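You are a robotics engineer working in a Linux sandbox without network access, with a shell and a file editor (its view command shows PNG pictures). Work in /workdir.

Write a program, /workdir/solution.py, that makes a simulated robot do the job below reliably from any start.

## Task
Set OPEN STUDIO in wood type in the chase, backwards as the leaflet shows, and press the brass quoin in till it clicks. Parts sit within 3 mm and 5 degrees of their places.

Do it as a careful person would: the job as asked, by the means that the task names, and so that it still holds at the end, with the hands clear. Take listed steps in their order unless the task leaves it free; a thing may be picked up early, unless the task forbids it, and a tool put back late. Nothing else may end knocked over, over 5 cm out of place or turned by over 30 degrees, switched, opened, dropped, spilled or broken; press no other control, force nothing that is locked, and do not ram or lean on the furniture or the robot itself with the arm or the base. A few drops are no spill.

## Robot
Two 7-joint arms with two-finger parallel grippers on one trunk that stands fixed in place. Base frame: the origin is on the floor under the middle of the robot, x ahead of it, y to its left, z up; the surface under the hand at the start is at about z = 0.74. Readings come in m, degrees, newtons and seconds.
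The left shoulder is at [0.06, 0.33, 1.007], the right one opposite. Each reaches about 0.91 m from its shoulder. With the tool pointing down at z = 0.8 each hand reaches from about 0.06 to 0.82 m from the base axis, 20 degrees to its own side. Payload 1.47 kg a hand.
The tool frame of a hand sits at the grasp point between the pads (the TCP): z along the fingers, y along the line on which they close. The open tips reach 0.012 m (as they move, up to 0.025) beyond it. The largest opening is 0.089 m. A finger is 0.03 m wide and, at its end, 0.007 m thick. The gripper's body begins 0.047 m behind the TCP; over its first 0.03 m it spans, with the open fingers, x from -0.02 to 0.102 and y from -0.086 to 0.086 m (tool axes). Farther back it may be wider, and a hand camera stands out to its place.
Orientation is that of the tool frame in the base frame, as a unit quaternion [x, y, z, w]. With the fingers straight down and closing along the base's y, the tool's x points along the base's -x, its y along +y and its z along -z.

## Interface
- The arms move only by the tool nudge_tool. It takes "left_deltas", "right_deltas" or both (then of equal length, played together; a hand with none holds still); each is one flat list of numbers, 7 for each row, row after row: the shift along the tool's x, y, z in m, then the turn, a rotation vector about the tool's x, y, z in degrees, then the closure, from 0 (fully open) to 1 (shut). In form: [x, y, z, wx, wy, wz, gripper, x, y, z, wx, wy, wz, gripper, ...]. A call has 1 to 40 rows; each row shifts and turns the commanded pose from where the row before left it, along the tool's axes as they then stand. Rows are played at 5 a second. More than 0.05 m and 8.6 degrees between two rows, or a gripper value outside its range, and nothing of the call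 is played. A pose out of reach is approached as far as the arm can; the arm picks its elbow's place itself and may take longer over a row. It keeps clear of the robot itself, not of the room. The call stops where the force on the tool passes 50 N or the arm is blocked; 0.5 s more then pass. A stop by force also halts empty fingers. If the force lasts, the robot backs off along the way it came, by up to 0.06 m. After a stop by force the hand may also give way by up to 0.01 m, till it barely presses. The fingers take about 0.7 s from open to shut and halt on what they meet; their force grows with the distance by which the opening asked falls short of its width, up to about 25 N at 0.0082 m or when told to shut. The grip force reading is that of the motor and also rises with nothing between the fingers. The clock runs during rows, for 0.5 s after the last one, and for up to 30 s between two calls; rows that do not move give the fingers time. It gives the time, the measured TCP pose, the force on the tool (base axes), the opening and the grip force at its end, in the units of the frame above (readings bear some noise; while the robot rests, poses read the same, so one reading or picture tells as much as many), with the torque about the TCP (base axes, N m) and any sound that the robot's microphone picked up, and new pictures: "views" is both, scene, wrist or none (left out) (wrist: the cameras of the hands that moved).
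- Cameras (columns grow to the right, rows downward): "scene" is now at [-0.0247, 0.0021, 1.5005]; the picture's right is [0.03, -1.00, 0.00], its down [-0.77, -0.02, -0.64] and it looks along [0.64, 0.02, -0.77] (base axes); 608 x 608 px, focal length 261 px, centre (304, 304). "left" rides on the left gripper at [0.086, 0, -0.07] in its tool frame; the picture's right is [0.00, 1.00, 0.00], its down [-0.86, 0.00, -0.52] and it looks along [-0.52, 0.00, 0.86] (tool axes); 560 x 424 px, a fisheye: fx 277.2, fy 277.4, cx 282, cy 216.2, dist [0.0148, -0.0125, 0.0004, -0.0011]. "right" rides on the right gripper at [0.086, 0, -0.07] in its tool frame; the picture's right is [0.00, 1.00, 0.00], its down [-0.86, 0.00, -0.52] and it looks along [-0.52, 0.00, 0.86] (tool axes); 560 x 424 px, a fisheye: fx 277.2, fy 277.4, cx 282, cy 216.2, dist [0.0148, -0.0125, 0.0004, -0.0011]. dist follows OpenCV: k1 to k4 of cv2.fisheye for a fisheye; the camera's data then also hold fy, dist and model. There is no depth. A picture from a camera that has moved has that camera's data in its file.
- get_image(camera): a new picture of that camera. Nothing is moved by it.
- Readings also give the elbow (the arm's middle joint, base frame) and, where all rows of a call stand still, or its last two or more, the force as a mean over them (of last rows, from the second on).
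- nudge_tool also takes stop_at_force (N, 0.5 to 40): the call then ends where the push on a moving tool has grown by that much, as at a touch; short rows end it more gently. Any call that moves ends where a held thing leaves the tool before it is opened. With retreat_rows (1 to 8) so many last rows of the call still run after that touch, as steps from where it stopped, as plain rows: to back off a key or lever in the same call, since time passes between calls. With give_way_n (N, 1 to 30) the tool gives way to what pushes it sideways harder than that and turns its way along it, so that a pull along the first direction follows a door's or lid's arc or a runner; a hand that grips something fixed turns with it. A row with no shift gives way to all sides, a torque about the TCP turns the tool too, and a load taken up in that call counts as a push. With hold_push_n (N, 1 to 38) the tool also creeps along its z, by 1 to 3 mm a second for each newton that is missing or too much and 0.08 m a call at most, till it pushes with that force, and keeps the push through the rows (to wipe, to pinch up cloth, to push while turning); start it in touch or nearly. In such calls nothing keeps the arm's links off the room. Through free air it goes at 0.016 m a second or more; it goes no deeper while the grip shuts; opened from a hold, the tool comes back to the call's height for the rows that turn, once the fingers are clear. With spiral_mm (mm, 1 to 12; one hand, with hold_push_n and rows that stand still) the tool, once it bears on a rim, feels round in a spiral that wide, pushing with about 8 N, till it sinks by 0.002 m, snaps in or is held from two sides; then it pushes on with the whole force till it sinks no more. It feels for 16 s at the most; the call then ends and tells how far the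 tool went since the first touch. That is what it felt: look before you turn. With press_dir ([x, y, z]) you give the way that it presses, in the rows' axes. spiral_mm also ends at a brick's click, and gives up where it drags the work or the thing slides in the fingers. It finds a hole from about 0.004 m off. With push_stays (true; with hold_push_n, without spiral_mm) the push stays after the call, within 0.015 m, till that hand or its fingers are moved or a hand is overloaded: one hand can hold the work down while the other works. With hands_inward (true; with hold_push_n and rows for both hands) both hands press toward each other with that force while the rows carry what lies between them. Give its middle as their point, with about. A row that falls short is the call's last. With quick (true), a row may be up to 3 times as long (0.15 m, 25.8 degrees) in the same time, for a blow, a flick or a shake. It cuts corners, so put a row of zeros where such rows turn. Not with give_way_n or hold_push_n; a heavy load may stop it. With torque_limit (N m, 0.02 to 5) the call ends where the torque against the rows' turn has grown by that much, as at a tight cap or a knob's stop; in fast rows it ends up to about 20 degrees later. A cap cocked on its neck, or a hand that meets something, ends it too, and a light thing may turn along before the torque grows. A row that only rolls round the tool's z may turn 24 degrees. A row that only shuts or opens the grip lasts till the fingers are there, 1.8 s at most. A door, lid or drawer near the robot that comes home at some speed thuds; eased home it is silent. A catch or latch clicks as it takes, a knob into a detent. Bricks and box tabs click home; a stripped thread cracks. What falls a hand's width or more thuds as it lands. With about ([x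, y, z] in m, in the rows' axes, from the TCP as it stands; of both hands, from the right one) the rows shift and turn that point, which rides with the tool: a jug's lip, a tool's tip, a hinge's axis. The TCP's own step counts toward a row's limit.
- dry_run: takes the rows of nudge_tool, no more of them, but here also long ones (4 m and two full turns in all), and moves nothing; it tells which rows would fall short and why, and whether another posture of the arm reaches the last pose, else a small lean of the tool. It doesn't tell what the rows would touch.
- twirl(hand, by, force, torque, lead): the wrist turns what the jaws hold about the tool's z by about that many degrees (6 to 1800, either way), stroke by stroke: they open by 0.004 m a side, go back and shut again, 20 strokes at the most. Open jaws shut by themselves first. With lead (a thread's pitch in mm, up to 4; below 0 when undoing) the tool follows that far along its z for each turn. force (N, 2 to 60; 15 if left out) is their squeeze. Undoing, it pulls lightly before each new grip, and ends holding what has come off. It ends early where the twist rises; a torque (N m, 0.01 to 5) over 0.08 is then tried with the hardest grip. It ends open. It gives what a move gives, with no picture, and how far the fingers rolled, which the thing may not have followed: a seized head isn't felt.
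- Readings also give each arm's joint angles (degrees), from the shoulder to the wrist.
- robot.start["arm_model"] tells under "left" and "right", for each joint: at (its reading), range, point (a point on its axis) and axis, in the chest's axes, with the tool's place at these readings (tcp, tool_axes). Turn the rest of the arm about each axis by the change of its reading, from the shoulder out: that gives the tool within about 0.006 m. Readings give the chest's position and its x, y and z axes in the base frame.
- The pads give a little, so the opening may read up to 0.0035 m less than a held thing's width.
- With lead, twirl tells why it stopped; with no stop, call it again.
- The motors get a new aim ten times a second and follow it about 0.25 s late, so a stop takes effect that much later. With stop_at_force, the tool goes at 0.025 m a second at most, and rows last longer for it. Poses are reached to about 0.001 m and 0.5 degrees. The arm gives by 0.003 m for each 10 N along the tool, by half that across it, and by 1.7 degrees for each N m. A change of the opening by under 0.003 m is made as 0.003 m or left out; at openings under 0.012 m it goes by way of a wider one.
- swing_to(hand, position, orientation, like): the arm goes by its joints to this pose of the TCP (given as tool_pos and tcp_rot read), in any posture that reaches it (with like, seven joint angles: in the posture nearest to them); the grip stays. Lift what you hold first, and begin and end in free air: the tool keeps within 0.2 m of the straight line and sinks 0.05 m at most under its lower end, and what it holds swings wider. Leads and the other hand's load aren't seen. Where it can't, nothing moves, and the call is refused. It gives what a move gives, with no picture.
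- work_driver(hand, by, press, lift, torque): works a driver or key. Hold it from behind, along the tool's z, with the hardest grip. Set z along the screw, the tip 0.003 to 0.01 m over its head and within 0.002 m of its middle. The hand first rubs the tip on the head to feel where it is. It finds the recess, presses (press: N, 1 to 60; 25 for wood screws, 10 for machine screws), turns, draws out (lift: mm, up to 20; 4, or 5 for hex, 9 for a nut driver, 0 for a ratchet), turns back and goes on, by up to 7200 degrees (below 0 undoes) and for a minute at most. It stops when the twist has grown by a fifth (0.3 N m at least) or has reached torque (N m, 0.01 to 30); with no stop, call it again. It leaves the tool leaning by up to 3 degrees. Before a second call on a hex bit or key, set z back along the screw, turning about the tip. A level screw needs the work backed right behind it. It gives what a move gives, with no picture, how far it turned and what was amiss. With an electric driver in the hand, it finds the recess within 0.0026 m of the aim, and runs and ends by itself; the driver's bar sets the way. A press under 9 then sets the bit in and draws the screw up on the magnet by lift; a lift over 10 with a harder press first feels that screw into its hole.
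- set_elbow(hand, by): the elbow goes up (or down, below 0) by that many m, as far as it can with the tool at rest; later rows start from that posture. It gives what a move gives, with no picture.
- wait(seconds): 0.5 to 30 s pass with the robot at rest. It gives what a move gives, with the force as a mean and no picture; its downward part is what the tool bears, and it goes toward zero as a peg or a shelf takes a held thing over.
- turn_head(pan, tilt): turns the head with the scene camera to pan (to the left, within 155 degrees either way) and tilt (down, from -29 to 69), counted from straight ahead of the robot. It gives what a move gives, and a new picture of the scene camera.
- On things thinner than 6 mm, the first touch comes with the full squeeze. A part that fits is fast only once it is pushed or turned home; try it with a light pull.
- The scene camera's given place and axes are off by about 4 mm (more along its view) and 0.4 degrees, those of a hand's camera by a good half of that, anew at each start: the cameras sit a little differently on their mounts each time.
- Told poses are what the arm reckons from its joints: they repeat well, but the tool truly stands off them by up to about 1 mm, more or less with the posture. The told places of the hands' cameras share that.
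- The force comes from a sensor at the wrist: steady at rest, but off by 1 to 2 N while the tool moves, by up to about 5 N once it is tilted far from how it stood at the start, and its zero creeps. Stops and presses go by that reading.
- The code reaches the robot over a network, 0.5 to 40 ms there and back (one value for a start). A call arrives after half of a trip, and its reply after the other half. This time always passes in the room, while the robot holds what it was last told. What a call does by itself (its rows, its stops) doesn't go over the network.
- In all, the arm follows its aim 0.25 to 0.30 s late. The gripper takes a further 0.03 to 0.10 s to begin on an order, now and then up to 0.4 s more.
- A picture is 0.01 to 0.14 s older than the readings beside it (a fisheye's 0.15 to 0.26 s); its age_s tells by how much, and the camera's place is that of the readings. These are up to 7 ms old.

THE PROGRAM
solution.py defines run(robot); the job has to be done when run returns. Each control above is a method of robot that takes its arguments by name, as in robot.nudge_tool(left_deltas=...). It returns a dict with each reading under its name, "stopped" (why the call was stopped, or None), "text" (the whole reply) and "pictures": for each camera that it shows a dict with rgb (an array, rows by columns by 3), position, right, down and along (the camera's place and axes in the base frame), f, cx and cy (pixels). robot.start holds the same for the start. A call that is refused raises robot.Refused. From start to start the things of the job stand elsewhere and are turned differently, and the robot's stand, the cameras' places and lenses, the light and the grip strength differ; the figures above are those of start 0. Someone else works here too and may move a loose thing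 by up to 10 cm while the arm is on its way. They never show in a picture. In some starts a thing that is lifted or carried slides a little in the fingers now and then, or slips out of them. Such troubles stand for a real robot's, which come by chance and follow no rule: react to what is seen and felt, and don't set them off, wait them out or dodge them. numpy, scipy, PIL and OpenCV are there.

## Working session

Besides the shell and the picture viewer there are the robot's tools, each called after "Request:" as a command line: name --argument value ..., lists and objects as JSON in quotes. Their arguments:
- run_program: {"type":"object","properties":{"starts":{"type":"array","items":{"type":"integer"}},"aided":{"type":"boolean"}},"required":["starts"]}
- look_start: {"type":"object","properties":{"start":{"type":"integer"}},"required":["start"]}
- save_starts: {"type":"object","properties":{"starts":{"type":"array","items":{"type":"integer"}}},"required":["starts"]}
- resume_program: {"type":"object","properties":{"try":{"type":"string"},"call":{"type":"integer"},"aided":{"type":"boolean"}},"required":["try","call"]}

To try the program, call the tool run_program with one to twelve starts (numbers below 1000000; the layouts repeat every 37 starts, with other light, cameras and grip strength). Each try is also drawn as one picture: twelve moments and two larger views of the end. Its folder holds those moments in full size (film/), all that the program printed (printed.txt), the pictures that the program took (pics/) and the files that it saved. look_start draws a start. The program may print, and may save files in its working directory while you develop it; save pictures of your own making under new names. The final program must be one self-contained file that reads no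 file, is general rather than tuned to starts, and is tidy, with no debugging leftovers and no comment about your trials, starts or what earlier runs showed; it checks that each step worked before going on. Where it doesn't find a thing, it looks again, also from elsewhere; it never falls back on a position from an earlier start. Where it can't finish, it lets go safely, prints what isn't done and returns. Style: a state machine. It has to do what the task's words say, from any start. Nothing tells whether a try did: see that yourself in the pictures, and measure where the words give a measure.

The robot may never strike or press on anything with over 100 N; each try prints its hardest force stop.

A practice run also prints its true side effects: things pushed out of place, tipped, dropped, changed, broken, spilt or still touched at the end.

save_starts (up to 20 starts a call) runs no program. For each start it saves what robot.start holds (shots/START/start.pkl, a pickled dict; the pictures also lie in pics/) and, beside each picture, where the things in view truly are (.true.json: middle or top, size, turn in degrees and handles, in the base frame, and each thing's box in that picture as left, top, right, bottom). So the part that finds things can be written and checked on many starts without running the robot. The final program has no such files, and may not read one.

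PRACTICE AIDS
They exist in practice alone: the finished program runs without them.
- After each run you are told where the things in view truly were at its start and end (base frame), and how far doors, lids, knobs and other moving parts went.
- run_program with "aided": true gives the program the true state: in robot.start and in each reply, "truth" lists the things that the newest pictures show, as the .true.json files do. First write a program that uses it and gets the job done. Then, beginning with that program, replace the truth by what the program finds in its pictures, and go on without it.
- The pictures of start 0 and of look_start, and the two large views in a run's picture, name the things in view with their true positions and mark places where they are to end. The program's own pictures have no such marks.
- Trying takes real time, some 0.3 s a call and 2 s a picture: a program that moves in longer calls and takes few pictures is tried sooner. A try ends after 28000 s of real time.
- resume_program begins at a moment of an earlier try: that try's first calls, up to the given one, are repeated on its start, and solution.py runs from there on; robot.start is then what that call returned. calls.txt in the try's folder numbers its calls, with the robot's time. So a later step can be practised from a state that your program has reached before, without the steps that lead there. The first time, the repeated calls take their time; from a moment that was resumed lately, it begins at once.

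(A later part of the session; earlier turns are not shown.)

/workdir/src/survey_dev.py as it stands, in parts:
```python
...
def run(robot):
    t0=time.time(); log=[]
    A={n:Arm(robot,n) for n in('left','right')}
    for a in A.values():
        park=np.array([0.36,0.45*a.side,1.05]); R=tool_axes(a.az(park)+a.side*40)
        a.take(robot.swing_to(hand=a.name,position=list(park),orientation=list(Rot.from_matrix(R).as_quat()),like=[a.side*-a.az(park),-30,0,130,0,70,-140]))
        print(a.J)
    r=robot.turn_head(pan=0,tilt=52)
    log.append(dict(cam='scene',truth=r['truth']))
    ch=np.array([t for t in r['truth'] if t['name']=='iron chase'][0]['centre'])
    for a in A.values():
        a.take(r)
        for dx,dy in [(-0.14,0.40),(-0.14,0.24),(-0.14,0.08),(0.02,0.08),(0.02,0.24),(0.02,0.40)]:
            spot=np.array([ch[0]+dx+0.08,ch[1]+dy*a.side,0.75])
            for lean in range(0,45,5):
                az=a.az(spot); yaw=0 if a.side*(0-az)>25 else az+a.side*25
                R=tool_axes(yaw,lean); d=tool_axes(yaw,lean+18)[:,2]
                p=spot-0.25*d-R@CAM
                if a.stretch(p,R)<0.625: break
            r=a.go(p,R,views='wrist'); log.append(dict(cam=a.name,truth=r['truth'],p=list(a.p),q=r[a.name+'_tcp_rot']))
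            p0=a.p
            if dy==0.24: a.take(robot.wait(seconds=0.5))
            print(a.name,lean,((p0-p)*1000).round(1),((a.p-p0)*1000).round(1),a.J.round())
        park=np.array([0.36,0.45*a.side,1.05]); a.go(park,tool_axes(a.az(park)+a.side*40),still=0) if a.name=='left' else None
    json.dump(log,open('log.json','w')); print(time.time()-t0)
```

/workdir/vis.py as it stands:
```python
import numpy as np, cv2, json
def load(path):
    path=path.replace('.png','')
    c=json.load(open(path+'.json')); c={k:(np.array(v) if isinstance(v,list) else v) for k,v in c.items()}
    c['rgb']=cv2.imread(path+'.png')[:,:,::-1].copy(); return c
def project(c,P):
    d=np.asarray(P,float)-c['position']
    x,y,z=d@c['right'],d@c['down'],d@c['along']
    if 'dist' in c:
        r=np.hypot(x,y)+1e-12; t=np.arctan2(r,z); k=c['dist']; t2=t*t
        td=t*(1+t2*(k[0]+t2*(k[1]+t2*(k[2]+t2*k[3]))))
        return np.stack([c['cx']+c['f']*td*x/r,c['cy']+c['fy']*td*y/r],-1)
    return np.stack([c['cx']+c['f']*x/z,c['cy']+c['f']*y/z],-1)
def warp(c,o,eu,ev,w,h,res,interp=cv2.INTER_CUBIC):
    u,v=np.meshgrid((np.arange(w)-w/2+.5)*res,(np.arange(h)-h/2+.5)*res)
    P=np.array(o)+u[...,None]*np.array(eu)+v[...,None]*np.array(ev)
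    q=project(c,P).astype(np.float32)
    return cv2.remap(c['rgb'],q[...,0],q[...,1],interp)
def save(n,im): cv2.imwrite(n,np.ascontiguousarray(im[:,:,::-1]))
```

View /tmp/a.png

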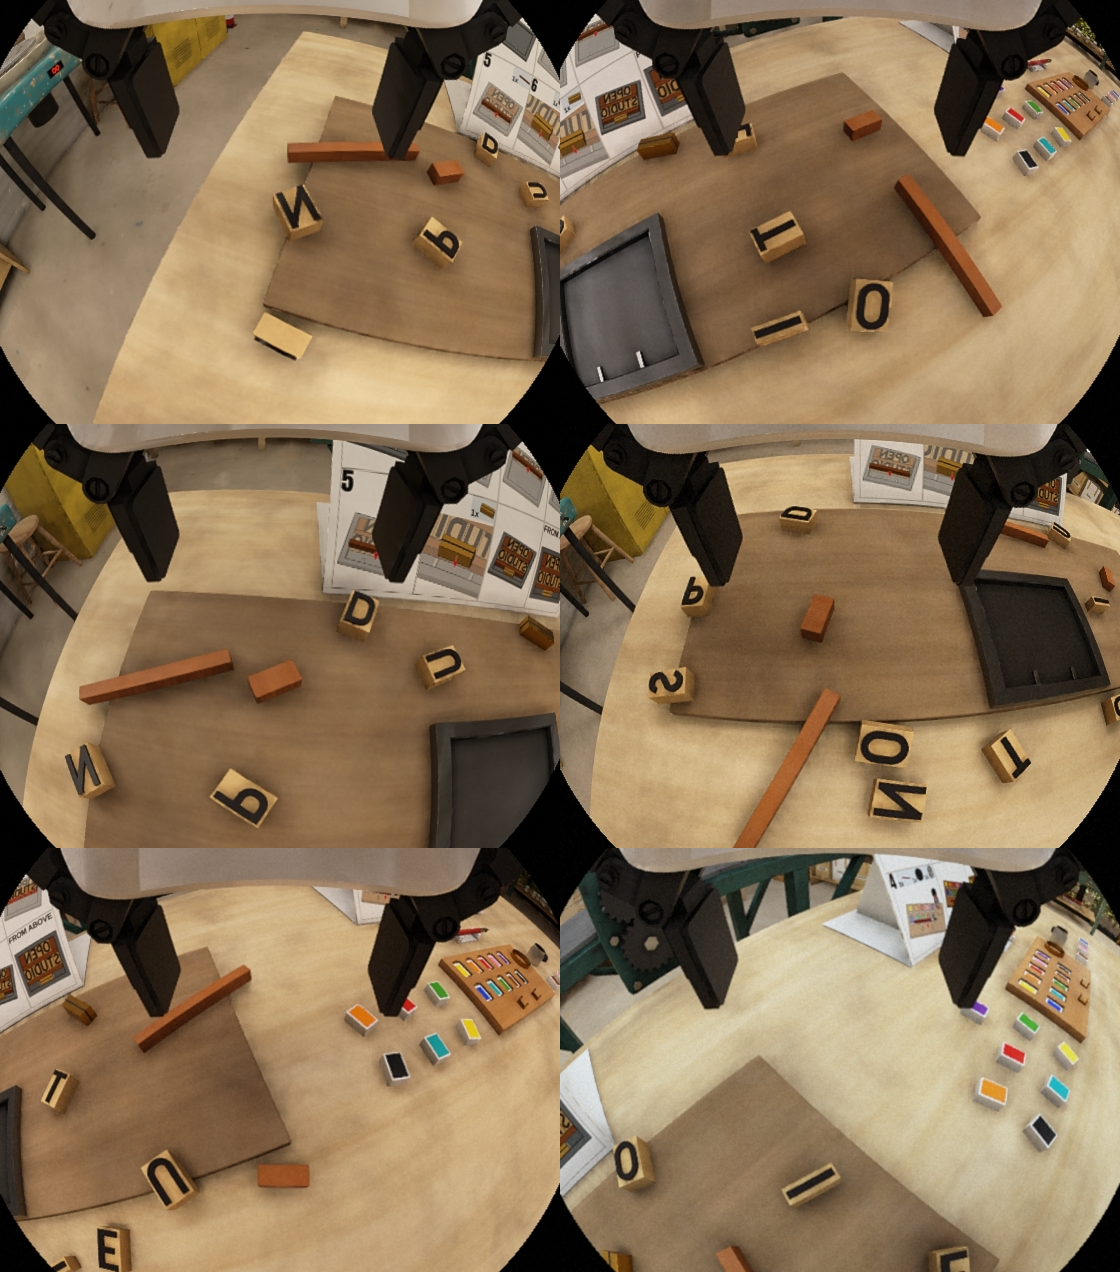

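```bash
cd /workdir; cat > src/a_head.py <<'E'
"""Set OPEN STUDIO in wood type in the chase and lock it with the quoin.

Lengths are in metres and angles in degrees unless a name says otherwise.
The chase's frame has x to the right as the compositor sees it, y toward the
head of the forme and z up; a part that is set has the same axes.
"""
import itertools

import cv2
import numpy as np
from scipy.spatial.transform import Rotation

MM = 0.001
UP = np.array([0.0, 0.0, 1.0])


def unit(v):
    return v / (np.linalg.norm(v, axis=-1, keepdims=True) + 1e-12)


def turn(axis, degrees):
    """Rotation matrix (or a stack of them) about one axis."""
    vectors = np.multiply.outer(np.radians(degrees), unit(np.asarray(axis, float)))
    return Rotation.from_rotvec(vectors).as_matrix()


def angle_between(a, b):
    return np.degrees(np.arccos(np.clip(np.sum(unit(a) * unit(b), axis=-1), -1, 1)))


class Pose:
    """A rigid transform: place p and axes R (as columns)."""

    def __init__(self, p, R=None):
        self.p = np.array(p, float)
        self.R = np.eye(3) if R is None else np.array(R, float)

    def __matmul__(self, other):
        return Pose(self.p + self.R @ other.p, self.R @ other.R)

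    def inverse(self):
        return Pose(-self.R.T @ self.p, self.R.T)

    def to_world(self, points):
        return np.asarray(points) @ self.R.T + self.p

    def to_local(self, points):
        return (np.asarray(points) - self.p) @ self.R

    def shifted(self, by):
        return Pose(self.p + by, self.R)

    @property
    def yaw(self):
        return np.degrees(np.arctan2(self.R[1, 0], self.R[0, 0]))

    @property
    def tilt(self):
        return angle_between(self.R[:, 2], UP)


E
cat > src/b_shapes.py <<'E'
# ------------------------------------------------------------------ shapes

DARK, PALE, RED, BRASS = range(4)
CORNERS = np.array(list(itertools.product((-1, 1), repeat=3)), float)


def along(a, b, spacing, inset=0.0):
    """Evenly spread points between a and b, and their direction."""
    a, b = np.array(a, float), np.array(b, float)
    way = unit(b - a)
    a, b = a + inset * way, b - inset * way
    n = max(2, int(round(np.linalg.norm(b - a) / spacing)))
    return a + np.outer((np.arange(n) + 0.5) / n, b - a), way


class Shape:
    """Edge points to fit to pictures, and face points of known colour."""

    def __init__(self, size):
        self.half = np.array(size, float) / 2
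        self.edge = np.zeros((0, 3))
        self.tangent = np.zeros((0, 3))
        self.beside = np.zeros((0, 2, 3))      # normals of the two faces at an edge
        self.to_light = np.zeros((0, 3))       # at the rim of a dark mark: the way out of it
        self.relief = 0.0

    def add_edges(self, points, tangent, normal_a, normal_b, to_light=(0, 0, 0)):
        def each(v):
            return np.broadcast_to(np.array(v, float), points.shape)
        self.edge = np.vstack([self.edge, points])
        self.tangent = np.vstack([self.tangent, each(tangent)])
        self.beside = np.vstack([self.beside, np.stack([each(normal_a), each(normal_b)], 1)])
        self.to_light = np.vstack([self.to_light, each(to_light)])

    def add_box(self, low, high, spacing):
        middle, half = (np.array(low) + high) / 2, (np.array(high) - low) / 2
        axes = np.eye(3)
        for k, sa, sb in itertools.product(range(3), (-1, 1), (-1, 1)):
            a, b = sa * axes[(k + 1) % 3], sb * axes[(k + 2) % 3]
            ends = [middle + half * (a + b + s * axes[k]) for s in (-1, 1)]
            self.add_edges(*along(*ends, spacing, inset=1 * MM), a, b)

    def edges_from(self, eye):
        """Indices and places of the edge points that face an eye (own frame)."""
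        sight = unit(eye - self.edge)
        facing = np.einsum('nkj,nj->nk', self.beside, sight).max(1) > 0.12
        points = self.edge.copy()
        # A raised glyph has dark walls: where they face the eye, it ends at their foot.
        points[np.sum(self.to_light * sight, 1) > 0, 2] -= self.relief
        return np.flatnonzero(facing), points[facing]


FINGER_WIDTH, FINGER_TIP, FINGER_BACK, PAD_LENGTH = 30 * MM, 6.5 * MM, 12 * MM, 38 * MM
FULL_GAP = 0.0888


def tip_reach(gap):
    """How far the fingertips stand beyond the TCP; the fingers swing on links."""
    side = 0.03547 - (FULL_GAP - gap) / 2
    return np.sqrt(0.055 ** 2 - side ** 2) - 0.0297


def open_fingers_shape():
    """The outline of the open fingers' pads as the hand's camera sees it."""
    shape = Shape((0.03, 0.1, 0.04))
    x, y, z = FINGER_WIDTH / 2, FULL_GAP / 2, tip_reach(FULL_GAP)
    near, tip = (1, 0, 0), (0, 0, 1)
    for s in (-1, 1):
        inner, outer = s * y, s * (y + FINGER_TIP)
        for a, b, out in (((x, inner, z), (-x, inner, z), tip),
                          ((-x, inner, z), (-x, inner, z - 0.025), (-1, 0, 0)),
                          ((x, inner, z), (x, outer, z), tip),
                          ((x, outer, z), (x, outer, z - 0.012), (0, s, 0))):
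            shape.add_edges(*along(a, b, 1 * MM, inset=1.5 * MM), near, near, out)
    return shape


E
cat > src/c_picture.py <<'E'
# ---------------------------------------------------------------- pictures

def sample(image, uv):
    """Bilinear values of an image at pixel places of any shape (..., 2)."""
    flat = uv.reshape(-1, 2).astype(np.float32)
    count = len(flat)
    flat = np.vstack([flat, np.zeros((-count % 256 or 256, 2), np.float32)]).reshape(-1, 256, 2)
    values = cv2.remap(image, flat, None, cv2.INTER_LINEAR, borderMode=cv2.BORDER_REPLICATE)
    return values.reshape(-1, *image.shape[2:])[:count].reshape(*uv.shape[:-1], *image.shape[2:])


class Picture:
    """A picture with its camera's geometry."""

    def __init__(self, data):
        self.rgb = np.asarray(data['rgb'])
        axes = np.column_stack([data['right'], data['down'], data['along']])
        self.camera = Pose(data['position'], Rotation.from_matrix(axes).as_matrix())
        self.focal = np.array([data['f'], data.get('fy', data['f'])], float)
        self.centre = np.array([data['cx'], data['cy']], float)
        self.dist = data.get('dist')

    def bend(self, angle):
        k, a2 = self.dist, angle * angle
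        return angle * (1 + a2 * (k[0] + a2 * (k[1] + a2 * (k[2] + a2 * k[3]))))

    def project(self, points):
        local = self.camera.to_local(points)
        across, depth = local[..., :2], local[..., 2:]
        if self.dist is None:
            return self.centre + self.focal * across / np.maximum(depth, 1e-3)
        radius = np.sqrt(across[..., :1] ** 2 + across[..., 1:] ** 2) + 1e-9
        angle = np.minimum(np.arctan2(radius, depth), 1.6)
        return self.centre + self.focal * across * (self.bend(angle) / radius)

    def rays(self, uv):
        across = (np.asarray(uv, float) - self.centre) / self.focal
        radius = np.linalg.norm(across, axis=-1, keepdims=True) + 1e-9
        angle = radius.copy()
        for _ in range(3):
            angle *= radius / self.bend(angle)
        return np.concatenate([across / radius * np.sin(angle), np.cos(angle)], -1) @ self.camera.R.T

    def on_level(self, uv, z):
        rays = self.rays(uv)
        return self.camera.p + rays * (z - self.camera.p[2]) / np.minimum(rays[..., 2:], -0.05)


class HandPicture(Picture):
    """A picture of a hand's camera, corrected for how that sits on its mount."""

    def __init__(self, data, tool, gap, mount):
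        super().__init__(data)
        self.tool = tool
        self.camera = tool @ mount @ tool.inverse() @ self.camera
        self.smooth = cv2.GaussianBlur(self.rgb.astype(np.float32), (0, 0), 0.7)
        self.clear = self.clear_of_hand(gap)
        light = self.smooth.mean(2)
        grain = np.abs(light[:, 2:] - light[:, :-2]) / (light[:, 1:-1] + 25)
        self.grain = max(float(np.median(grain[self.clear[:, 1:-1] > 0])), 0.003)

    def clear_of_hand(self, gap):
        """Mask of the pixels that neither the hand nor the lens's rim covers."""
        clear = np.zeros(self.rgb.shape[:2], np.uint8)
        cv2.circle(clear, tuple(int(v) for v in self.centre), int(1.04 * self.focal[0]), 1, -1)
        clear[:2] = clear[365:] = clear[:, :2] = clear[:, -2:] = 0
        y, z = gap / 2, tip_reach(gap)
        for s in (-1, 1):
            for width, outline in (
                    (0.0155, [(y, z), (y + FINGER_TIP, z), (y + FINGER_TIP, z - 0.04), (y, z - 0.04)]),
                    (0.010, [(y, z - 0.005), (y + 0.013, z - 0.005), (y + 0.013, z - 0.04), (y, z - 0.04)]),
                    (0.015, [(y + 0.001, z - 0.037), (y + 0.016, z - 0.037), (y + 0.04, z - 0.05),
                             (y + 0.04, z - 0.07), (0.015, -0.06)])):
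                corners = [(x * width, s * a, b) for x in (-1, 1) for a, b in outline]
                points = np.vstack([np.linspace(a, b, 5) for a, b in itertools.combinations(corners, 2)])
                hull = cv2.convexHull(np.round(self.project(self.tool.to_world(points))).astype(np.int32))
                cv2.fillConvexPoly(clear, hull, 0)
        return cv2.erode(clear, np.ones((5, 5), np.uint8)).astype(np.float32)

    def shows(self, uv):
        return sample(self.clear, uv) > 0.99

    def nearest_edges(self, uv, normal, polarity, reach):
        """Offsets (px) to the likeliest edge along each normal, and how distinct that is (0 to 1)."""
        steps = np.arange(-int(2 * reach) - 3, int(2 * reach) + 4) * 0.5
        line = uv[:, None] + steps[:, None] * normal[:, None]
        aside = normal[:, None, ::-1] * (-1, 1)
        profile = sample(self.smooth, np.stack([line - aside, line, line + aside])).mean(0)
        change = profile[:, 4:] - profile[:, :-4]
        size = np.where(polarity[:, None] != 0, np.maximum(polarity[:, None] * change.mean(2), 0),
                        np.sqrt(np.mean(change ** 2 + 3 * (change - change.mean(2, keepdims=True)) ** 2, 2)))
        contrast = size / (profile[:, 2:-2].mean(2) + 25)
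        floor = np.where(polarity != 0, 0.2, 0.03 + 3 * self.grain)[:, None]
        distinct = contrast ** 2 / (contrast ** 2 + floor ** 2)
        before, here, after = size[:, :-2], size[:, 1:-1], size[:, 2:]
        offsets = steps[3:-3]
        merit = (here >= before) * (here > after) * distinct[:, 1:-1] * np.exp(-(offsets / reach) ** 2)
        rows, best = np.arange(len(uv)), merit.argmax(1)
        before, here, after = before[rows, best], here[rows, best], after[rows, best]
        fine = 0.25 * (after - before) / np.maximum(2 * here - before - after, 1e-6)
        return offsets[best] + np.clip(fine, -0.25, 0.25), (merit[rows, best] > 0) * distinct[rows, best + 1]


E
cat > src/d_fit.py <<'E'
# ------------------------------------------------------ fitting to pictures

def hidden(points, eye, boxes):
    """Which points lie behind one of the boxes (pose, half size), seen from the eye."""
    covered = np.zeros(len(points), bool)
    for pose, half in boxes:
        start = pose.to_local(eye)
        way = pose.to_local(points) - start + 1e-12
        a, b = (-half - start) / way, (half - start) / way
        enter, leave = np.minimum(a, b).max(1), np.maximum(a, b).min(1)
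        covered |= (enter < leave) & (enter < 0.985) & (leave > 0)
    return covered


def measure_edges(shape, pose, picture, reach, boxes=(), masked=True):
    """For the shape's visible edge points: index, offset (px), distinctness and Jacobian."""
    eye = picture.camera.p
    index, local = shape.edges_from(pose.to_local(eye))
    points = pose.to_world(local)
    uv = picture.project(points)
    if masked:
        keep = picture.shows(uv) & ~hidden(points, eye, boxes)
        index, points, uv = index[keep], points[keep], uv[keep]
    if len(index) < 6:
        return None
    slope = (picture.project(points[:, None] + 1e-4 * np.eye(3)) - uv[:, None]) / 1e-4
    tangent = np.einsum('nk,nkj->nj', shape.tangent[index] @ pose.R.T, slope)
    normal = unit(tangent[:, ::-1] * (-1, 1))
    gain = np.einsum('nkj,nj->nk', slope, normal)
    polarity = np.sign(np.sum(gain * (shape.to_light[index] @ pose.R.T), 1))
    scale = picture.focal[0] / np.linalg.norm(pose.p - eye)
    offset, distinct = picture.nearest_edges(uv, normal, polarity, np.clip(reach * scale, 1.5, 14))
    return index, offset, distinct, np.hstack([gain, np.cross(points - pose.p, gain)])


FREE = (0.02, 0.02, 0.02, 25, 25, 25)
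LEVEL = (0.02, 0.02, 1e-5, 0.01, 0.01, 25)


def fit(shape, pose, pictures, freedom=FREE, reaches=(4, 3, 2, 1.5, 1, 1), boxes=(), axes=np.eye(3), masked=True):
    """Pull a pose onto the pictures' edges.

    freedom tells how far it may go along and about the given axes; reaches are
    the search widths of the rounds in mm.
    """
    basis = np.kron(np.eye(2), axes) * np.concatenate([freedom[:3], np.radians(freedom[3:])])
    gone = np.zeros(6)
    for reach in reaches:
        found = [measure_edges(shape, pose, picture, reach * MM, boxes, masked) for picture in pictures]
        found = [m for m in found if m is not None]
        if not found:
            break
        _, offset, distinct, jacobian = (np.concatenate(column) for column in zip(*found))
        jacobian = jacobian @ basis
        step = np.zeros(6)
        for spread in (2 * reach, reach, max(0.6 * reach, 0.7)):
            weight = distinct ** 2 / (1 + ((offset - jacobian @ step) / spread) ** 2) ** 2
            weighted = jacobian.T * weight
            step = np.linalg.solve(weighted @ jacobian + np.eye(6), weighted @ offset - gone)
        gone += step
        move = basis @ step
        pose = Pose(pose.p + move[:3], Rotation.from_rotvec(move[3:]).as_matrix() @ pose.R)
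    return pose


def edge_support(shape, pose, pictures, boxes=(), masked=True):
    """The share of the shape's visible edges that the pictures show, and how many points tell it."""
    found = [measure_edges(shape, pose, picture, 1.2 * MM, boxes, masked) for picture in pictures]
    values = [m[2] * np.exp(-(m[1] / 1.3) ** 2) for m in found if m is not None]
    if not values:
        return 0.0, 0
    values = np.concatenate(values)
    return float(values.mean()), len(values)


E
cat > dev.py <<'E'
import glob, json, numpy as np, cv2
for f in sorted(glob.glob('/workdir/src/[a-e]_*.py')): exec(compile(open(f).read(),f,'exec'))
import vis
STARTS=[1,5,14,8,9,11,12,15,17,3]
def survey(s,run='007'):
    d=f'/workdir/runs/{run}_start{s}/'; log=json.load(open(d+'log.json'))[1:]
    fs=sorted(glob.glob(d+'pics/0*_[lr]*.png'))[2:]
    out=[(l['cam'],vis.load(f),Pose(l['p'],Rotation.from_quat(l['q']).as_matrix())) for l,f in zip(log,fs)]
    T={}
    for l in log:
        for t in l['truth']: T[(t['name'],tuple(t['centre']))]=t
    return out,list(T.values())
def draw(im,pic,shape,pose,k=1,off=(0,0),col=(0,255,0)):
    i,P=shape.edges_from(pose.to_local(pic.camera.p))
    for u,v in (pic.project(pose.to_world(P))-off+0.5)*k-0.5: cv2.circle(im,(int(round(u)),int(round(v))),1 if k>2 else 0,col,-1)
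E
python3 - <<'E'
from dev import *
np.set_printoptions(precision=2,suppress=True,linewidth=150)
D,T=survey(1)
for cam,d,tool in D[:3]+D[6:9]:
    c=tool.inverse()@Picture(d).camera; print(c.p*1000,np.degrees(np.arcsin(c.R[0,2])))
L=[]
F=open_fingers_shape()
for s in (1,5,14):
    D,T=survey(s); cam,d,tool=D[2]; pic=HandPicture(d,tool,FULL_GAP,Pose([0,0,0]))
    p=fit(F,tool,[pic],(0.003,0.003,0.003,.3,.3,.3),masked=False); print((tool.inverse()@p).p*1000)
    im=cv2.resize(pic.rgb[240:424,60:220],None,fx=3,fy=3,interpolation=cv2.INTER_CUBIC); im=(255*(im/255)**0.6).astype(np.uint8); draw(im,pic,F,p,3,(60,240)); L.append(im)
im=pic.rgb.copy(); im[pic.clear==0]=im[pic.clear==0]//2+np.array([0,0,100],np.uint8)
vis.save('/tmp/a.png',np.vstack([np.hstack(L),np.pad(im,((0,0),(0,1440-560),(0,0)))]))
E
```

```text
[ 85.37   0.12 -70.26] -31.01645222630213
[ 85.46   0.16 -70.4 ] -31.10094906740127
[ 85.92  -0.19 -70.22] -31.179876317144508
[ 84.89   0.   -70.83] -31.246276196749026
[ 84.79  -0.37 -70.83] -31.206477121594304
[ 84.32  -0.41 -71.04] -31.143519762077585
[ 4.39  0.32 -3.89]
[ 1.57  0.15 -2.77]
[ 0.78  0.87 -4.11]
```

View /tmp/a.png

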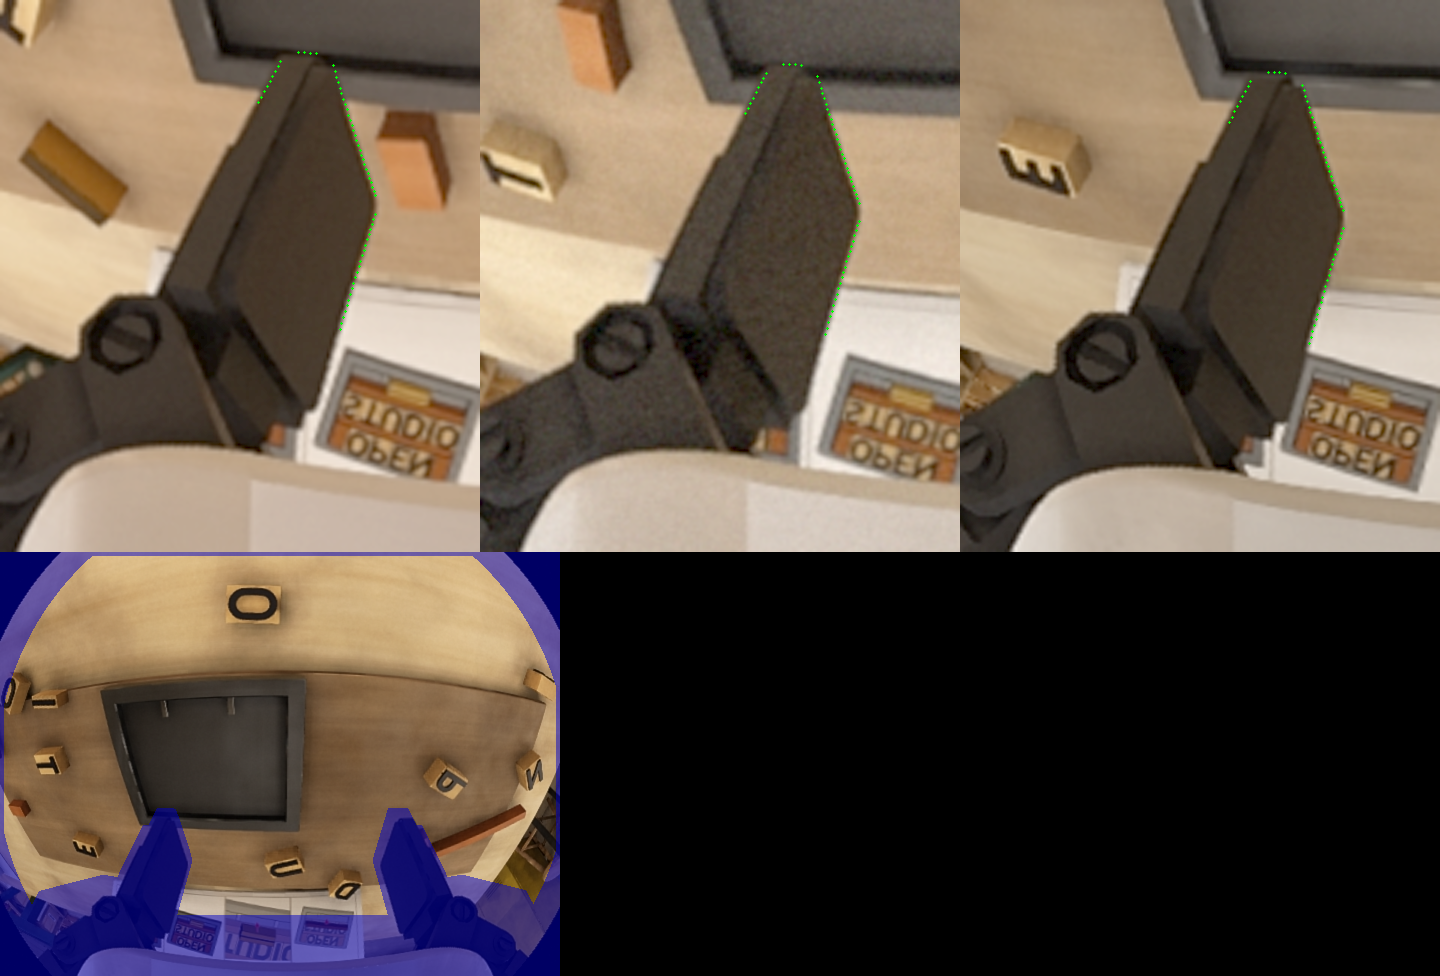

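```bash
cd /workdir; cat > /tmp/cal.py <<'E'
import sys; sys.path.insert(0,'/workdir')
from dev import *
from scipy.optimize import least_squares
np.set_printoptions(precision=2,suppress=True,linewidth=170)
F=open_fingers_shape()
C=Shape((0.191,0.166,0.014)); C.add_box(-C.half,C.half,0.004)
B=Shape((0.8,0.3,0.012)); B.add_box(-B.half,B.half,0.008)
CH={1:(.54,.08),5:(.69,-.07),14:(.54,-.12),8:(.54,-.02),9:(.54,-.12),11:(.59,-.17),12:(.54,-.17),15:(.54,-.12),17:(.59,-.07),3:(.54,-.07)}
CAM=np.array([0.086,0,-0.07])
def mount(x):
    R=Rotation.from_rotvec(x[3:]).as_matrix(); return Pose(CAM+x[:3]-R@CAM,R)
res={}
for s in STARTS:
    D,T=survey(s); ch=Pose([*CH[s],0.759],turn(UP,-90))
    for arm in('left','right'):
        DD=[(d,t) for c,d,t in D if c==arm]
        ct=np.array([(t.inverse()@Picture(d).camera).p for d,t in DD])*1000
        pics=[HandPicture(d,t,FULL_GAP,Pose([0,0,0])) for d,t in DD]; cams=[p.camera for p in pics]
        x=np.zeros(6); S=np.array([.003]*3+[.004]*3)
        for reach in(5,3,2,1.5,1,1):
            A=[];b=[];w=[]
            for p,c in zip(pics,cams):
                p.camera=p.tool@mount(x)@p.tool.inverse()@c
                m=measure_edges(C,ch,p,reach*MM)
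                if m is None: continue
                g=m[3][:,:3]; rot=m[3][:,3:]+np.cross(ch.p-p.camera.p,g)
                A.append(-np.hstack([g@p.tool.R,rot@p.tool.R]));b.append(m[1]);w.append(m[2]**2)
            A=np.vstack(A)*S;b=np.concatenate(b);w=np.concatenate(w);st=np.zeros(6)
            for sp in(2*reach,reach,reach):
                ww=w/(1+((b-A@st)/sp)**2)**2*0.05; st=np.linalg.solve((A.T*ww)@A+np.eye(6),(A.T*ww)@b-x/S)
            x+=st*S
        fs=[]
        for p,c in zip(pics,cams):
            p.camera=p.tool@mount(x)@p.tool.inverse()@c
            f=fit(F,p.tool,[p],(0.003,0.003,0.003,.01,.01,.01),masked=False); fs.append((p.tool.inverse()@f).p*1000)
        res[s,arm]=x
        print(s,arm[0],'cam',ct.mean(0),ct.std(0),'mount',x[:3]*1000,np.degrees(x[3:]),'fing',np.median(fs,0),np.std(fs,0))
import pickle; pickle.dump(res,open('/tmp/mounts.pkl','wb'))
E
python3 /tmp/cal.py
```

```text
1 l cam [ 85.65   0.1  -70.28] [0.21 0.17 0.15] mount [-2.97  0.14  0.69] [-0.01 -0.05 -0.04] fing [ 1.2   0.68 -3.34] [0.21 0.09 0.17]
1 r cam [ 84.66  -0.21 -70.99] [0.19 0.18 0.13] mount [ 0.02 -1.46 -3.91] [-0.1  -0.07 -0.02] fing [ 0.47  0.14 -2.89] [0.16 0.2  0.12]
5 l cam [ 85.78   0.28 -70.22] [0.2  0.15 0.14] mount [-0.97  0.27 -0.22] [-0.   -0.01  0.01] fing [ 0.65  0.39 -3.07] [0.23 0.12 0.11]
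5 r cam [ 84.58   0.07 -70.98] [0.16 0.23 0.2 ] mount [ 1.41  0.96 -1.38] [-0.03 -0.01 -0.11] fing [ 0.5  -0.42 -1.61] [0.15 0.32 0.17]
14 l cam [ 85.77   0.11 -70.28] [0.13 0.1  0.13] mount [-0.37 -0.74  0.55] [ 0.04  0.04 -0.15] fing [ 0.75  0.34 -3.52] [0.16 0.08 0.11]
14 r cam [ 84.88   0.71 -71.19] [0.32 0.25 0.07] mount [2.89 0.25 1.08] [ 0.01  0.05 -0.11] fing [ 0.3   0.06 -2.35] [0.32 0.26 0.09]
8 l cam [ 85.55  -0.15 -70.32] [0.1  0.08 0.08] mount [-1.   -1.78  3.65] [ 0.    0.08 -0.08] fing [ 2.06 -0.17 -3.74] [0.11 0.07 0.07]
8 r cam [ 86.72  -0.34 -71.22] [0.14 0.42 0.17] mount [-0.9   1.3   0.03] [ 0.01 -0.02 -0.15] fing [ 1.02  0.32 -2.34] [0.13 0.43 0.2 ]
9 l cam [ 85.65  -0.31 -70.36] [0.14 0.2  0.17] mount [-0.21  0.56 -4.97] [ 0.12 -0.04 -0.08] fing [ 0.36 -0.06 -3.31] [0.16 0.16 0.2 ]
9 r cam [ 86.55   0.3  -70.81] [0.16 0.16 0.18] mount [-1.18 -0.79 -0.92] [-0.   -0.06 -0.01] fing [ 5.72 -1.27 -6.03] [0.18 0.17 0.14]
11 l cam [ 85.43   0.12 -70.39] [0.19 0.15 0.15] mount [ 0.03  2.83 -1.61] [-0.04 -0.1  -0.  ] fing [ 1.22  0.5  -2.9 ] [0.12 0.15 0.13]
11 r cam [ 85.71  -1.06 -71.2 ] [0.34 0.15 0.12] mount [-4.65  0.82  3.9 ] [ 0.03 -0.13  0.05] fing [ 0.41 -0.7  -4.63] [0.3  0.18 0.11]
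12 l cam [ 85.53   0.   -70.28] [0.14 0.22 0.24] mount [-2.04  1.1   1.25] [ 0.01 -0.05 -0.01] fing [ 1.18 -0.41 -3.34] [0.09 0.23 0.22]
12 r cam [ 86.17  -0.55 -70.96] [0.28 0.25 0.15] mount [-1.87 -0.04 -0.91] [ 0.02 -0.1  -0.11] fing [ 0.27 -0.25 -2.88] [0.34 0.22 0.09]
15 l cam [ 85.53  -0.12 -70.23] [0.09 0.12 0.15] mount [ 1.07 -1.28  0.08] [ 0.06  0.04 -0.06] fing [ 0.76  0.02 -2.42] [0.1  0.09 0.12]
15 r cam [ 86.41  -0.91 -71.05] [0.24 0.32 0.13] mount [1.63 2.22 0.44] [-0.06  0.06 -0.04] fing [ 0.23 -0.01 -3.11] [0.27 0.24 0.08]
17 l cam [ 85.65   0.19 -70.3 ] [0.23 0.14 0.2 ] mount [-0.9   0.47 -1.84] [ 0.02 -0.07 -0.08] fing [ 1.06  0.05 -3.3 ] [0.31 0.11 0.2 ]
17 r cam [ 85.2   -0.84 -70.96] [0.27 0.12 0.11] mount [-1.6   2.08 -0.96] [-0.06 -0.12 -0.11] fing [ 0.32 -0.16 -3.17] [0.3 0.1 0.1]
3 l cam [ 85.51   0.14 -70.28] [0.08 0.09 0.22] mount [ 1.18 -1.72 -1.35] [0.13 0.03 0.07] fing [ 0.73 -0.17 -3.49] [0.15 0.13 0.22]
3 r cam [ 85.39  -0.74 -70.88] [0.33 0.13 0.15] mount [-3.77 -0.7   2.22] [-0.   -0.06  0.12] fing [ 0.88  0.4  -3.5 ] [0.32 0.08 0.11]
```

```bash
cd /workdir; cat > /tmp/cal2.py <<'E'
import sys; sys.path.insert(0,'/workdir')
from dev import *
np.set_printoptions(precision=3,suppress=True,linewidth=170)
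a=np.radians(31.15); N=np.array([[0,1,0],[-np.cos(a),0,-np.sin(a)],[-np.sin(a),0,np.cos(a)]]).T
for arm in('left','right'):
  allr=[]
  for s in STARTS:
    D,T=survey(s)
    r=np.array([Rotation.from_matrix((t.inverse()@Picture(d).camera).R@N.T).as_rotvec(degrees=True) for c,d,t in D if c==arm]); allr.append(r)
  allr=np.array(allr); print(arm,allr.mean((0,1)),'between',allr.mean(1).std(0),'within',allr.std(1).mean(0))
for s in (1,8,9):
    D,T=survey(s)
    print(s,np.array([(Picture(d).camera.p-t.to_world([0.0856,0,-0.0703]))*1000 for c,d,t in D]).round(1).T)
print([ (round(survey(s)[0][0][1]['f'],1),survey(s)[0][0][1]['cx'],round(survey(s)[0][7][1]['f'],1)) for s in STARTS])
E
python3 /tmp/cal2.py
```

```text
left [-0.016  0.021  0.008] between [0.057 0.046 0.058] within [0.04  0.042 0.033]
right [-0.028  0.016  0.009] between [0.049 0.049 0.052] within [0.045 0.043 0.046]
1 [[ 0.1  0.1 -0.3 -0.2 -0.3 -0.   0.7  0.8  1.3  1.1  0.8  0.8]
 [ 0.2  0.2 -0.2  0.4 -0.1  0.1 -0.3 -0.4 -0.4 -0.1 -0.5 -0.3]
 [-0.   0.1 -0.1  0.1  0.1 -0.3  0.5  0.5  0.7  0.7  0.8  0.9]]
8 [[ 0.1  0.1  0.1  0.   0.2 -0.  -1.2 -1.1 -1.2 -1.3 -1.1 -1.4]
 [-0.1 -0.3 -0.  -0.1 -0.1 -0.2 -0.2  0.3  0.2  0.2 -0.1  0. ]
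 [ 0.1  0.   0.1  0.1 -0.1 -0.   1.   0.9  0.7  0.7  0.9  1.2]]
9 [[-0.   0.2 -0.2 -0.1 -0.2  0.  -0.8 -0.5 -0.7 -0.7 -0.7 -0.7]
 [-0.  -0.3 -0.6 -0.3 -0.4 -0.2  0.9  0.7  0.5  0.6  0.9  0.9]
 [ 0.1  0.1  0.3 -0.2 -0.   0.2  0.6  0.6  0.4  0.7  0.2  0.5]]
[(277.2, 282.0, 277.2), (277.2, 282.0, 277.2), (277.2, 282.0, 277.2), (277.2, 282.0, 277.2), (277.2, 282.0, 277.2), (277.2, 282.0, 277.2), (277.2, 282.0, 277.2), (277.2, 282.0, 277.2), (277.2, 282.0, 277.2), (277.2, 282.0, 277.2)]
```

```bash
cd /workdir; python3 - <<'E'
s=open('src/c_picture.py').read()
s=s.replace('''    """A picture of a hand's camera, corrected for how that sits on its mount."""''','''    """A picture of a hand's camera, whose pose in the tool's frame is mount."""''')
s=s.replace("self.camera = tool @ mount @ tool.inverse() @ self.camera","self.camera = tool @ mount")
open('src/c_picture.py','w').write(s)
s=open('dev.py').read()
s+='''
_a=np.radians(31.15); NOM=Pose([0.0856,0,-0.0703],np.array([[0,1,0],[-np.cos(_a),0,-np.sin(_a)],[-np.sin(_a),0,np.cos(_a)]]).T)
CH={1:(.54,.08),5:(.69,-.07),14:(.54,-.12),8:(.54,-.02),9:(.54,-.12),11:(.59,-.17),12:(.54,-.17),15:(.54,-.12),17:(.59,-.07),3:(.54,-.07)}
np.set_printoptions(precision=2,suppress=True,linewidth=170)
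'''
open('dev.py','w').write(s)
E
cat > /tmp/cal.py <<'E'
import sys; sys.path.insert(0,'/workdir')
from dev import *
C=Shape((0.191,0.166,0.014)); C.add_box(-C.half,C.half,0.004)
def mount(x): return Pose(NOM.p+x[:3],Rotation.from_rotvec(x[3:]).as_matrix()@NOM.R)
ALL=[]
for s in STARTS:
    D,T=survey(s); ch=Pose([*CH[s],0.759],turn(UP,-90))
    for arm in('left','right'):
        pics=[HandPicture(d,t,FULL_GAP,NOM) for c,d,t in D if c==arm]
        x=np.zeros(6); S=np.array([.003]*3+[.004]*3)
        for reach in(8,6,5,3,2,1.5,1,1):
            A=[];b=[];w=[]
            for p in pics:
                p.camera=p.tool@mount(x)
                m=measure_edges(C,ch,p,reach*MM)
                if m is None: continue
                g=m[3][:,:3]; rot=m[3][:,3:]+np.cross(ch.p-p.camera.p,g)
                A.append(-np.hstack([g@p.tool.R,rot@p.tool.R]));b.append(m[1]);w.append(m[2]**2)
            A=np.vstack(A)*S;b=np.concatenate(b);w=np.concatenate(w);st=np.zeros(6)
            for sp in(2*reach,reach,reach):
                ww=w/(1+((b-A@st)/sp)**2)**2*0.1; st=np.linalg.solve((A.T*ww)@A+np.eye(6),(A.T*ww)@b-x/S)
            x+=st*S
        for p in pics: p.camera=p.tool@mount(x)
        ALL.append((s,arm,x,pics))
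# mean rectified finger picture in planes of the tool frame
def rect(o,eu,ev,w,h,res):
    u,v=np.meshgrid((np.arange(w)-w/2+.5)*res,(np.arange(h)-h/2+.5)*res); P=np.array(o)+u[...,None]*np.array(eu)+v[...,None]*np.array(ev)
    acc=0
    for s,arm,x,pics in ALL:
        for p in pics:
            for sg in(1,-1): acc=acc+sample(p.smooth,p.project(p.tool.to_world(P*[1,sg,1])))
    return acc/len(ALL)/12
a=rect([0,0.0444,-0.005],[1,0,0],[0,0,1],500,600,0.0001); b=rect([0.015,0.048,-0.005],[0,1,0],[0,0,1],500,600,0.0001)
im=(255*(np.hstack([a,b])/255)**0.6).astype(np.uint8)
for z in(12,): cv2.line(im,(0,350+z*10),(1000,350+z*10),(0,255,0),1)
for u in(100,400,750-36,750+29): cv2.line(im,(u,0),(u,600),(0,255,0),1)
vis.save('/tmp/a.png',im)
import pickle; pickle.dump([(s,a,x) for s,a,x,_ in ALL],open('/tmp/mounts.pkl','wb'))
print(np.array([x for _,_,x,_ in ALL]).mean(0)*1000,np.array([x for _,_,x,_ in ALL]).std(0)*1000)
E
python3 /tmp/cal.py
```

```text
[-0.85  0.15 -0.21 -0.12 -0.49 -1.23] [2.05 1.27 2.23 1.09 1.32 1.38]
```

View /tmp/a.png

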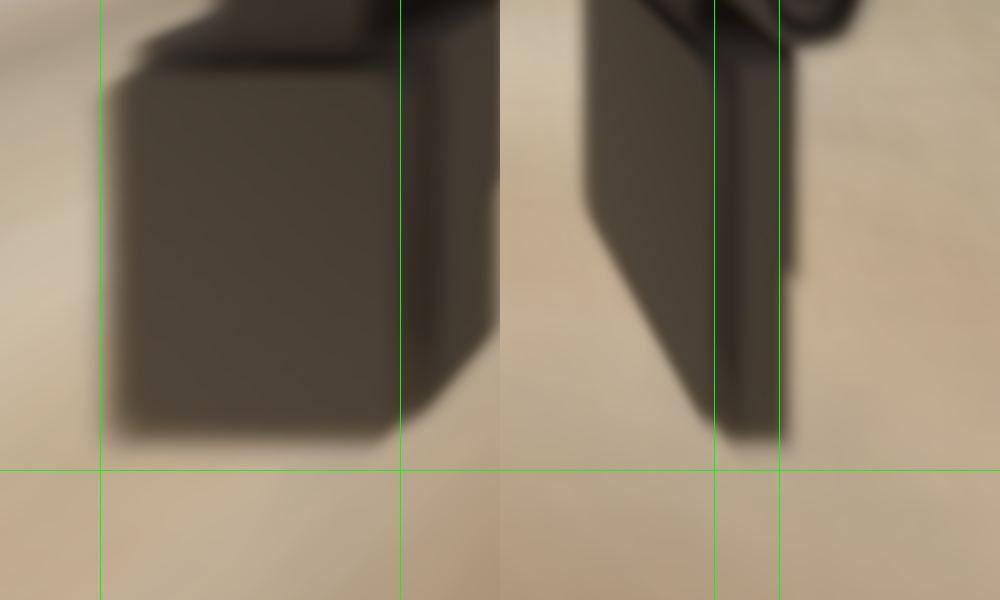

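```bash
cd /workdir; python3 - <<'E'
s=open('src/b_shapes.py').read()
a=s.index('def open_fingers_shape')
s=s[:a]+'''def open_fingers_shape():
    """The outline of the open fingers as the hand's camera sees it (tool frame)."""
    shape = Shape((0.03, 0.1, 0.04))
    near, tip = (1, 0, 0), (0, 0, 1)
    for s in (-1, 1):
        for a, b, out in (((11, 44.4, 9.1), (-12, 44.4, 9.1), tip),
                          ((-13.7, 44.4, 7), (-13.7, 44.4, -20), (-1, 0, 0)),
                          ((15, 47, 9.1), (15, 50.5, 9.1), tip),
                          ((15, 51.6, 8), (15, 51.6, -5), (0, s, 0))):
            ends = np.array([a, b]) * (1, s, 1) * MM
            shape.add_edges(*along(*ends, 0.8 * MM), near, near, out)
    return shape


'''
open('src/b_shapes.py','w').write(s)
s=open('src/c_picture.py').read()
s=s.replace("y, z = gap / 2, tip_reach(gap)","y, z = gap / 2, tip_reach(gap) - 2.5 * MM")
open('src/c_picture.py','w').write(s)
s=open('src/d_fit.py').read()
s+='''def find_mount(shots, mount):
    """The camera's true pose on the hand, from the open fingers in pictures (data, tool pose)."""
    fingers = open_fingers_shape()
    pictures = [HandPicture(data, Pose((0, 0, 0)), FULL_GAP, mount) for data, _ in shots]
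    seen = fit(fingers, Pose((0, 0, 0)), pictures, (0.003, 0.003, 0.003, 0.03, 0.03, 0.03),
               (6, 5, 3, 2, 1, 1), masked=False)
    return seen.inverse() @ mount, edge_support(fingers, seen, pictures, masked=False)[0]


'''
open('src/d_fit.py','w').write(s)
s=open('dev.py').read()
s+='''
def pictures(s):
    D,T=survey(s); M={a:find_mount([(d,t) for c,d,t in D if c==a],NOM) for a in('left','right')}
    return [HandPicture(d,t,FULL_GAP,M[c][0]) for c,d,t in D],T,M
'''
open('dev.py','w').write(s)
E
cat > /tmp/cal3.py <<'E'
import sys; sys.path.insert(0,'/workdir')
from dev import *
import pickle
X={(s,a):x for s,a,x in pickle.load(open('/tmp/mounts.pkl','rb'))}
C=Shape((0.191,0.166,0.014)); C.add_box(-C.half,C.half,0.004)
B=Shape((0.8,0.3,0.012)); B.add_box(-B.half,B.half,0.008)
E=[]
for s in STARTS:
    P,T,M=pictures(s); ch=Pose([*CH[s],0.759],turn(UP,-90))
    for a,pp in(('left',P[:6]),('right',P[6:])):
        f=fit(C,ch,pp,(0.02,0.02,0.02,.01,.01,5)); b=fit(B,ch.shifted([0.05,0,-0.013]),P,(0.02,0.02,0.02,.01,.01,5),(10,8,5,3,2,1))
        E.append(np.r_[(M[a][0].p-NOM.p-X[s,a][:3])*1000,(f.p-ch.p)*1000,f.yaw+90])
        print(s,a[0],E[-1],round(M[a][1],2),np.round(edge_support(C,f,pp),2),'board',(b.p-ch.p)*1000,round(b.yaw+90,2),np.round(edge_support(B,b,P),2))
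print(np.mean(E,0),np.std(E,0))
E
python3 /tmp/cal3.py
```

```text
1 l [ 0.09 -0.42  0.17 -0.31 -0.4  -0.28 -0.21] 0.72 [  0.75 567.  ] board [ 63.03  -0.17 -11.89] -0.16 [   0.63 1785.  ]
1 r [ 0.58  0.51 -0.71 -0.3   0.28 -0.25 -0.24] 0.74 [  0.7 746. ] board [ 63.03  -0.17 -11.89] -0.16 [   0.63 1785.  ]
5 l [ 0.37 -0.07 -0.37  0.71 -0.36 -0.2   0.17] 0.75 [  0.68 698.  ] board [ 63.42   0.39 -11.8 ] 0.06 [   0.57 1765.  ]
5 r [ 0.28  0.76 -1.33  0.75  0.7   0.47 -0.1 ] 0.75 [  0.74 576.  ] board [ 63.42   0.39 -11.8 ] 0.06 [   0.57 1765.  ]
14 l [ 0.14 -0.33  0.37 -0.21 -0.35 -0.46 -0.14] 0.72 [  0.75 759.  ] board [ 63.5    0.43 -11.69] 0.03 [   0.59 1779.  ]
14 r [ 1.05  0.58 -0.64  0.93  0.57  0.07 -0.08] 0.78 [  0.7 558. ] board [ 63.5    0.43 -11.69] 0.03 [   0.59 1779.  ]
8 l [-1.16  0.19  0.29  1.62  0.08  0.13 -0.05] 0.75 [  0.68 698.  ] board [ 58.27  -0.32 -11.05] 0.94 [   0.33 1826.  ]
8 r [ 0.11 -0.41 -2.02  0.44 -0.46  1.33 -0.31] 0.79 [  0.7 620. ] board [ 58.27  -0.32 -11.05] 0.94 [   0.33 1826.  ]
9 l [ 0.7   0.14 -0.07 -0.66 -0.05 -0.39  0.07] 0.78 [  0.7 779. ] board [ 63.02   0.07 -12.29] 0.06 [   0.59 1800.  ]
9 r [ 0.65  0.12 -0.94 -0.73  0.21  0.88 -0.  ] 0.74 [  0.69 539.  ] board [ 63.02   0.07 -12.29] 0.06 [   0.59 1800.  ]
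11 l [-0.   -0.41 -0.65  0.02 -0.99 -0.08  0.01] 0.75 [  0.71 786.  ] board [ 63.57   0.03 -12.98] 0.0 [   0.63 1715.  ]
11 r [ 0.32  0.41  0.61 -0.79  1.26 -1.05  0.12] 0.72 [  0.7 513. ] board [ 63.57   0.03 -12.98] 0.0 [   0.63 1715.  ]
12 l [ 0.2   0.1  -0.39 -0.15  0.25  0.39  0.09] 0.73 [  0.75 792.  ] board [57.86  1.34 -8.17] 0.18 [   0.35 1735.  ]
12 r [ 0.72 -0.19 -0.77 -0.78 -0.01  0.49 -0.07] 0.76 [  0.7 536. ] board [57.86  1.34 -8.17] 0.18 [   0.35 1735.  ]
15 l [ 0.17  0.14 -0.78 -0.34  0.07  0.69 -0.1 ] 0.75 [  0.77 767.  ] board [ 62.98   0.34 -11.36] -0.07 [   0.64 1785.  ]
15 r [ 0.65  0.25 -0.16 -0.27 -0.17 -0.29 -0.06] 0.79 [  0.74 564.  ] board [ 62.98   0.34 -11.36] -0.07 [   0.64 1785.  ]
17 l [-0.77  0.16 -0.71 -0.17 -0.21  0.51  0.13] 0.72 [  0.68 689.  ] board [ 63.18  -0.08 -12.17] -0.02 [   0.75 1609.  ]
17 r [ 0.66  0.24 -0.52 -0.8   0.24  0.35 -0.16] 0.76 [  0.73 528.  ] board [ 63.18  -0.08 -12.17] -0.02 [   0.75 1609.  ]
3 l [-0.12 -0.52  0.44  0.89 -0.12 -1.15  0.01] 0.74 [  0.72 757.  ] board [ 63.13   0.24 -11.63] 0.05 [   0.62 1784.  ]
3 r [ 0.34 -0.54 -0.15 -0.76 -0.34  0.38  0.04] 0.77 [  0.68 550.  ] board [ 63.13   0.24 -11.63] 0.05 [   0.62 1784.  ]
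[ 0.25  0.04 -0.42 -0.04  0.01  0.08 -0.04] [0.5  0.37 0.62 0.69 0.47 0.6  0.13]
```

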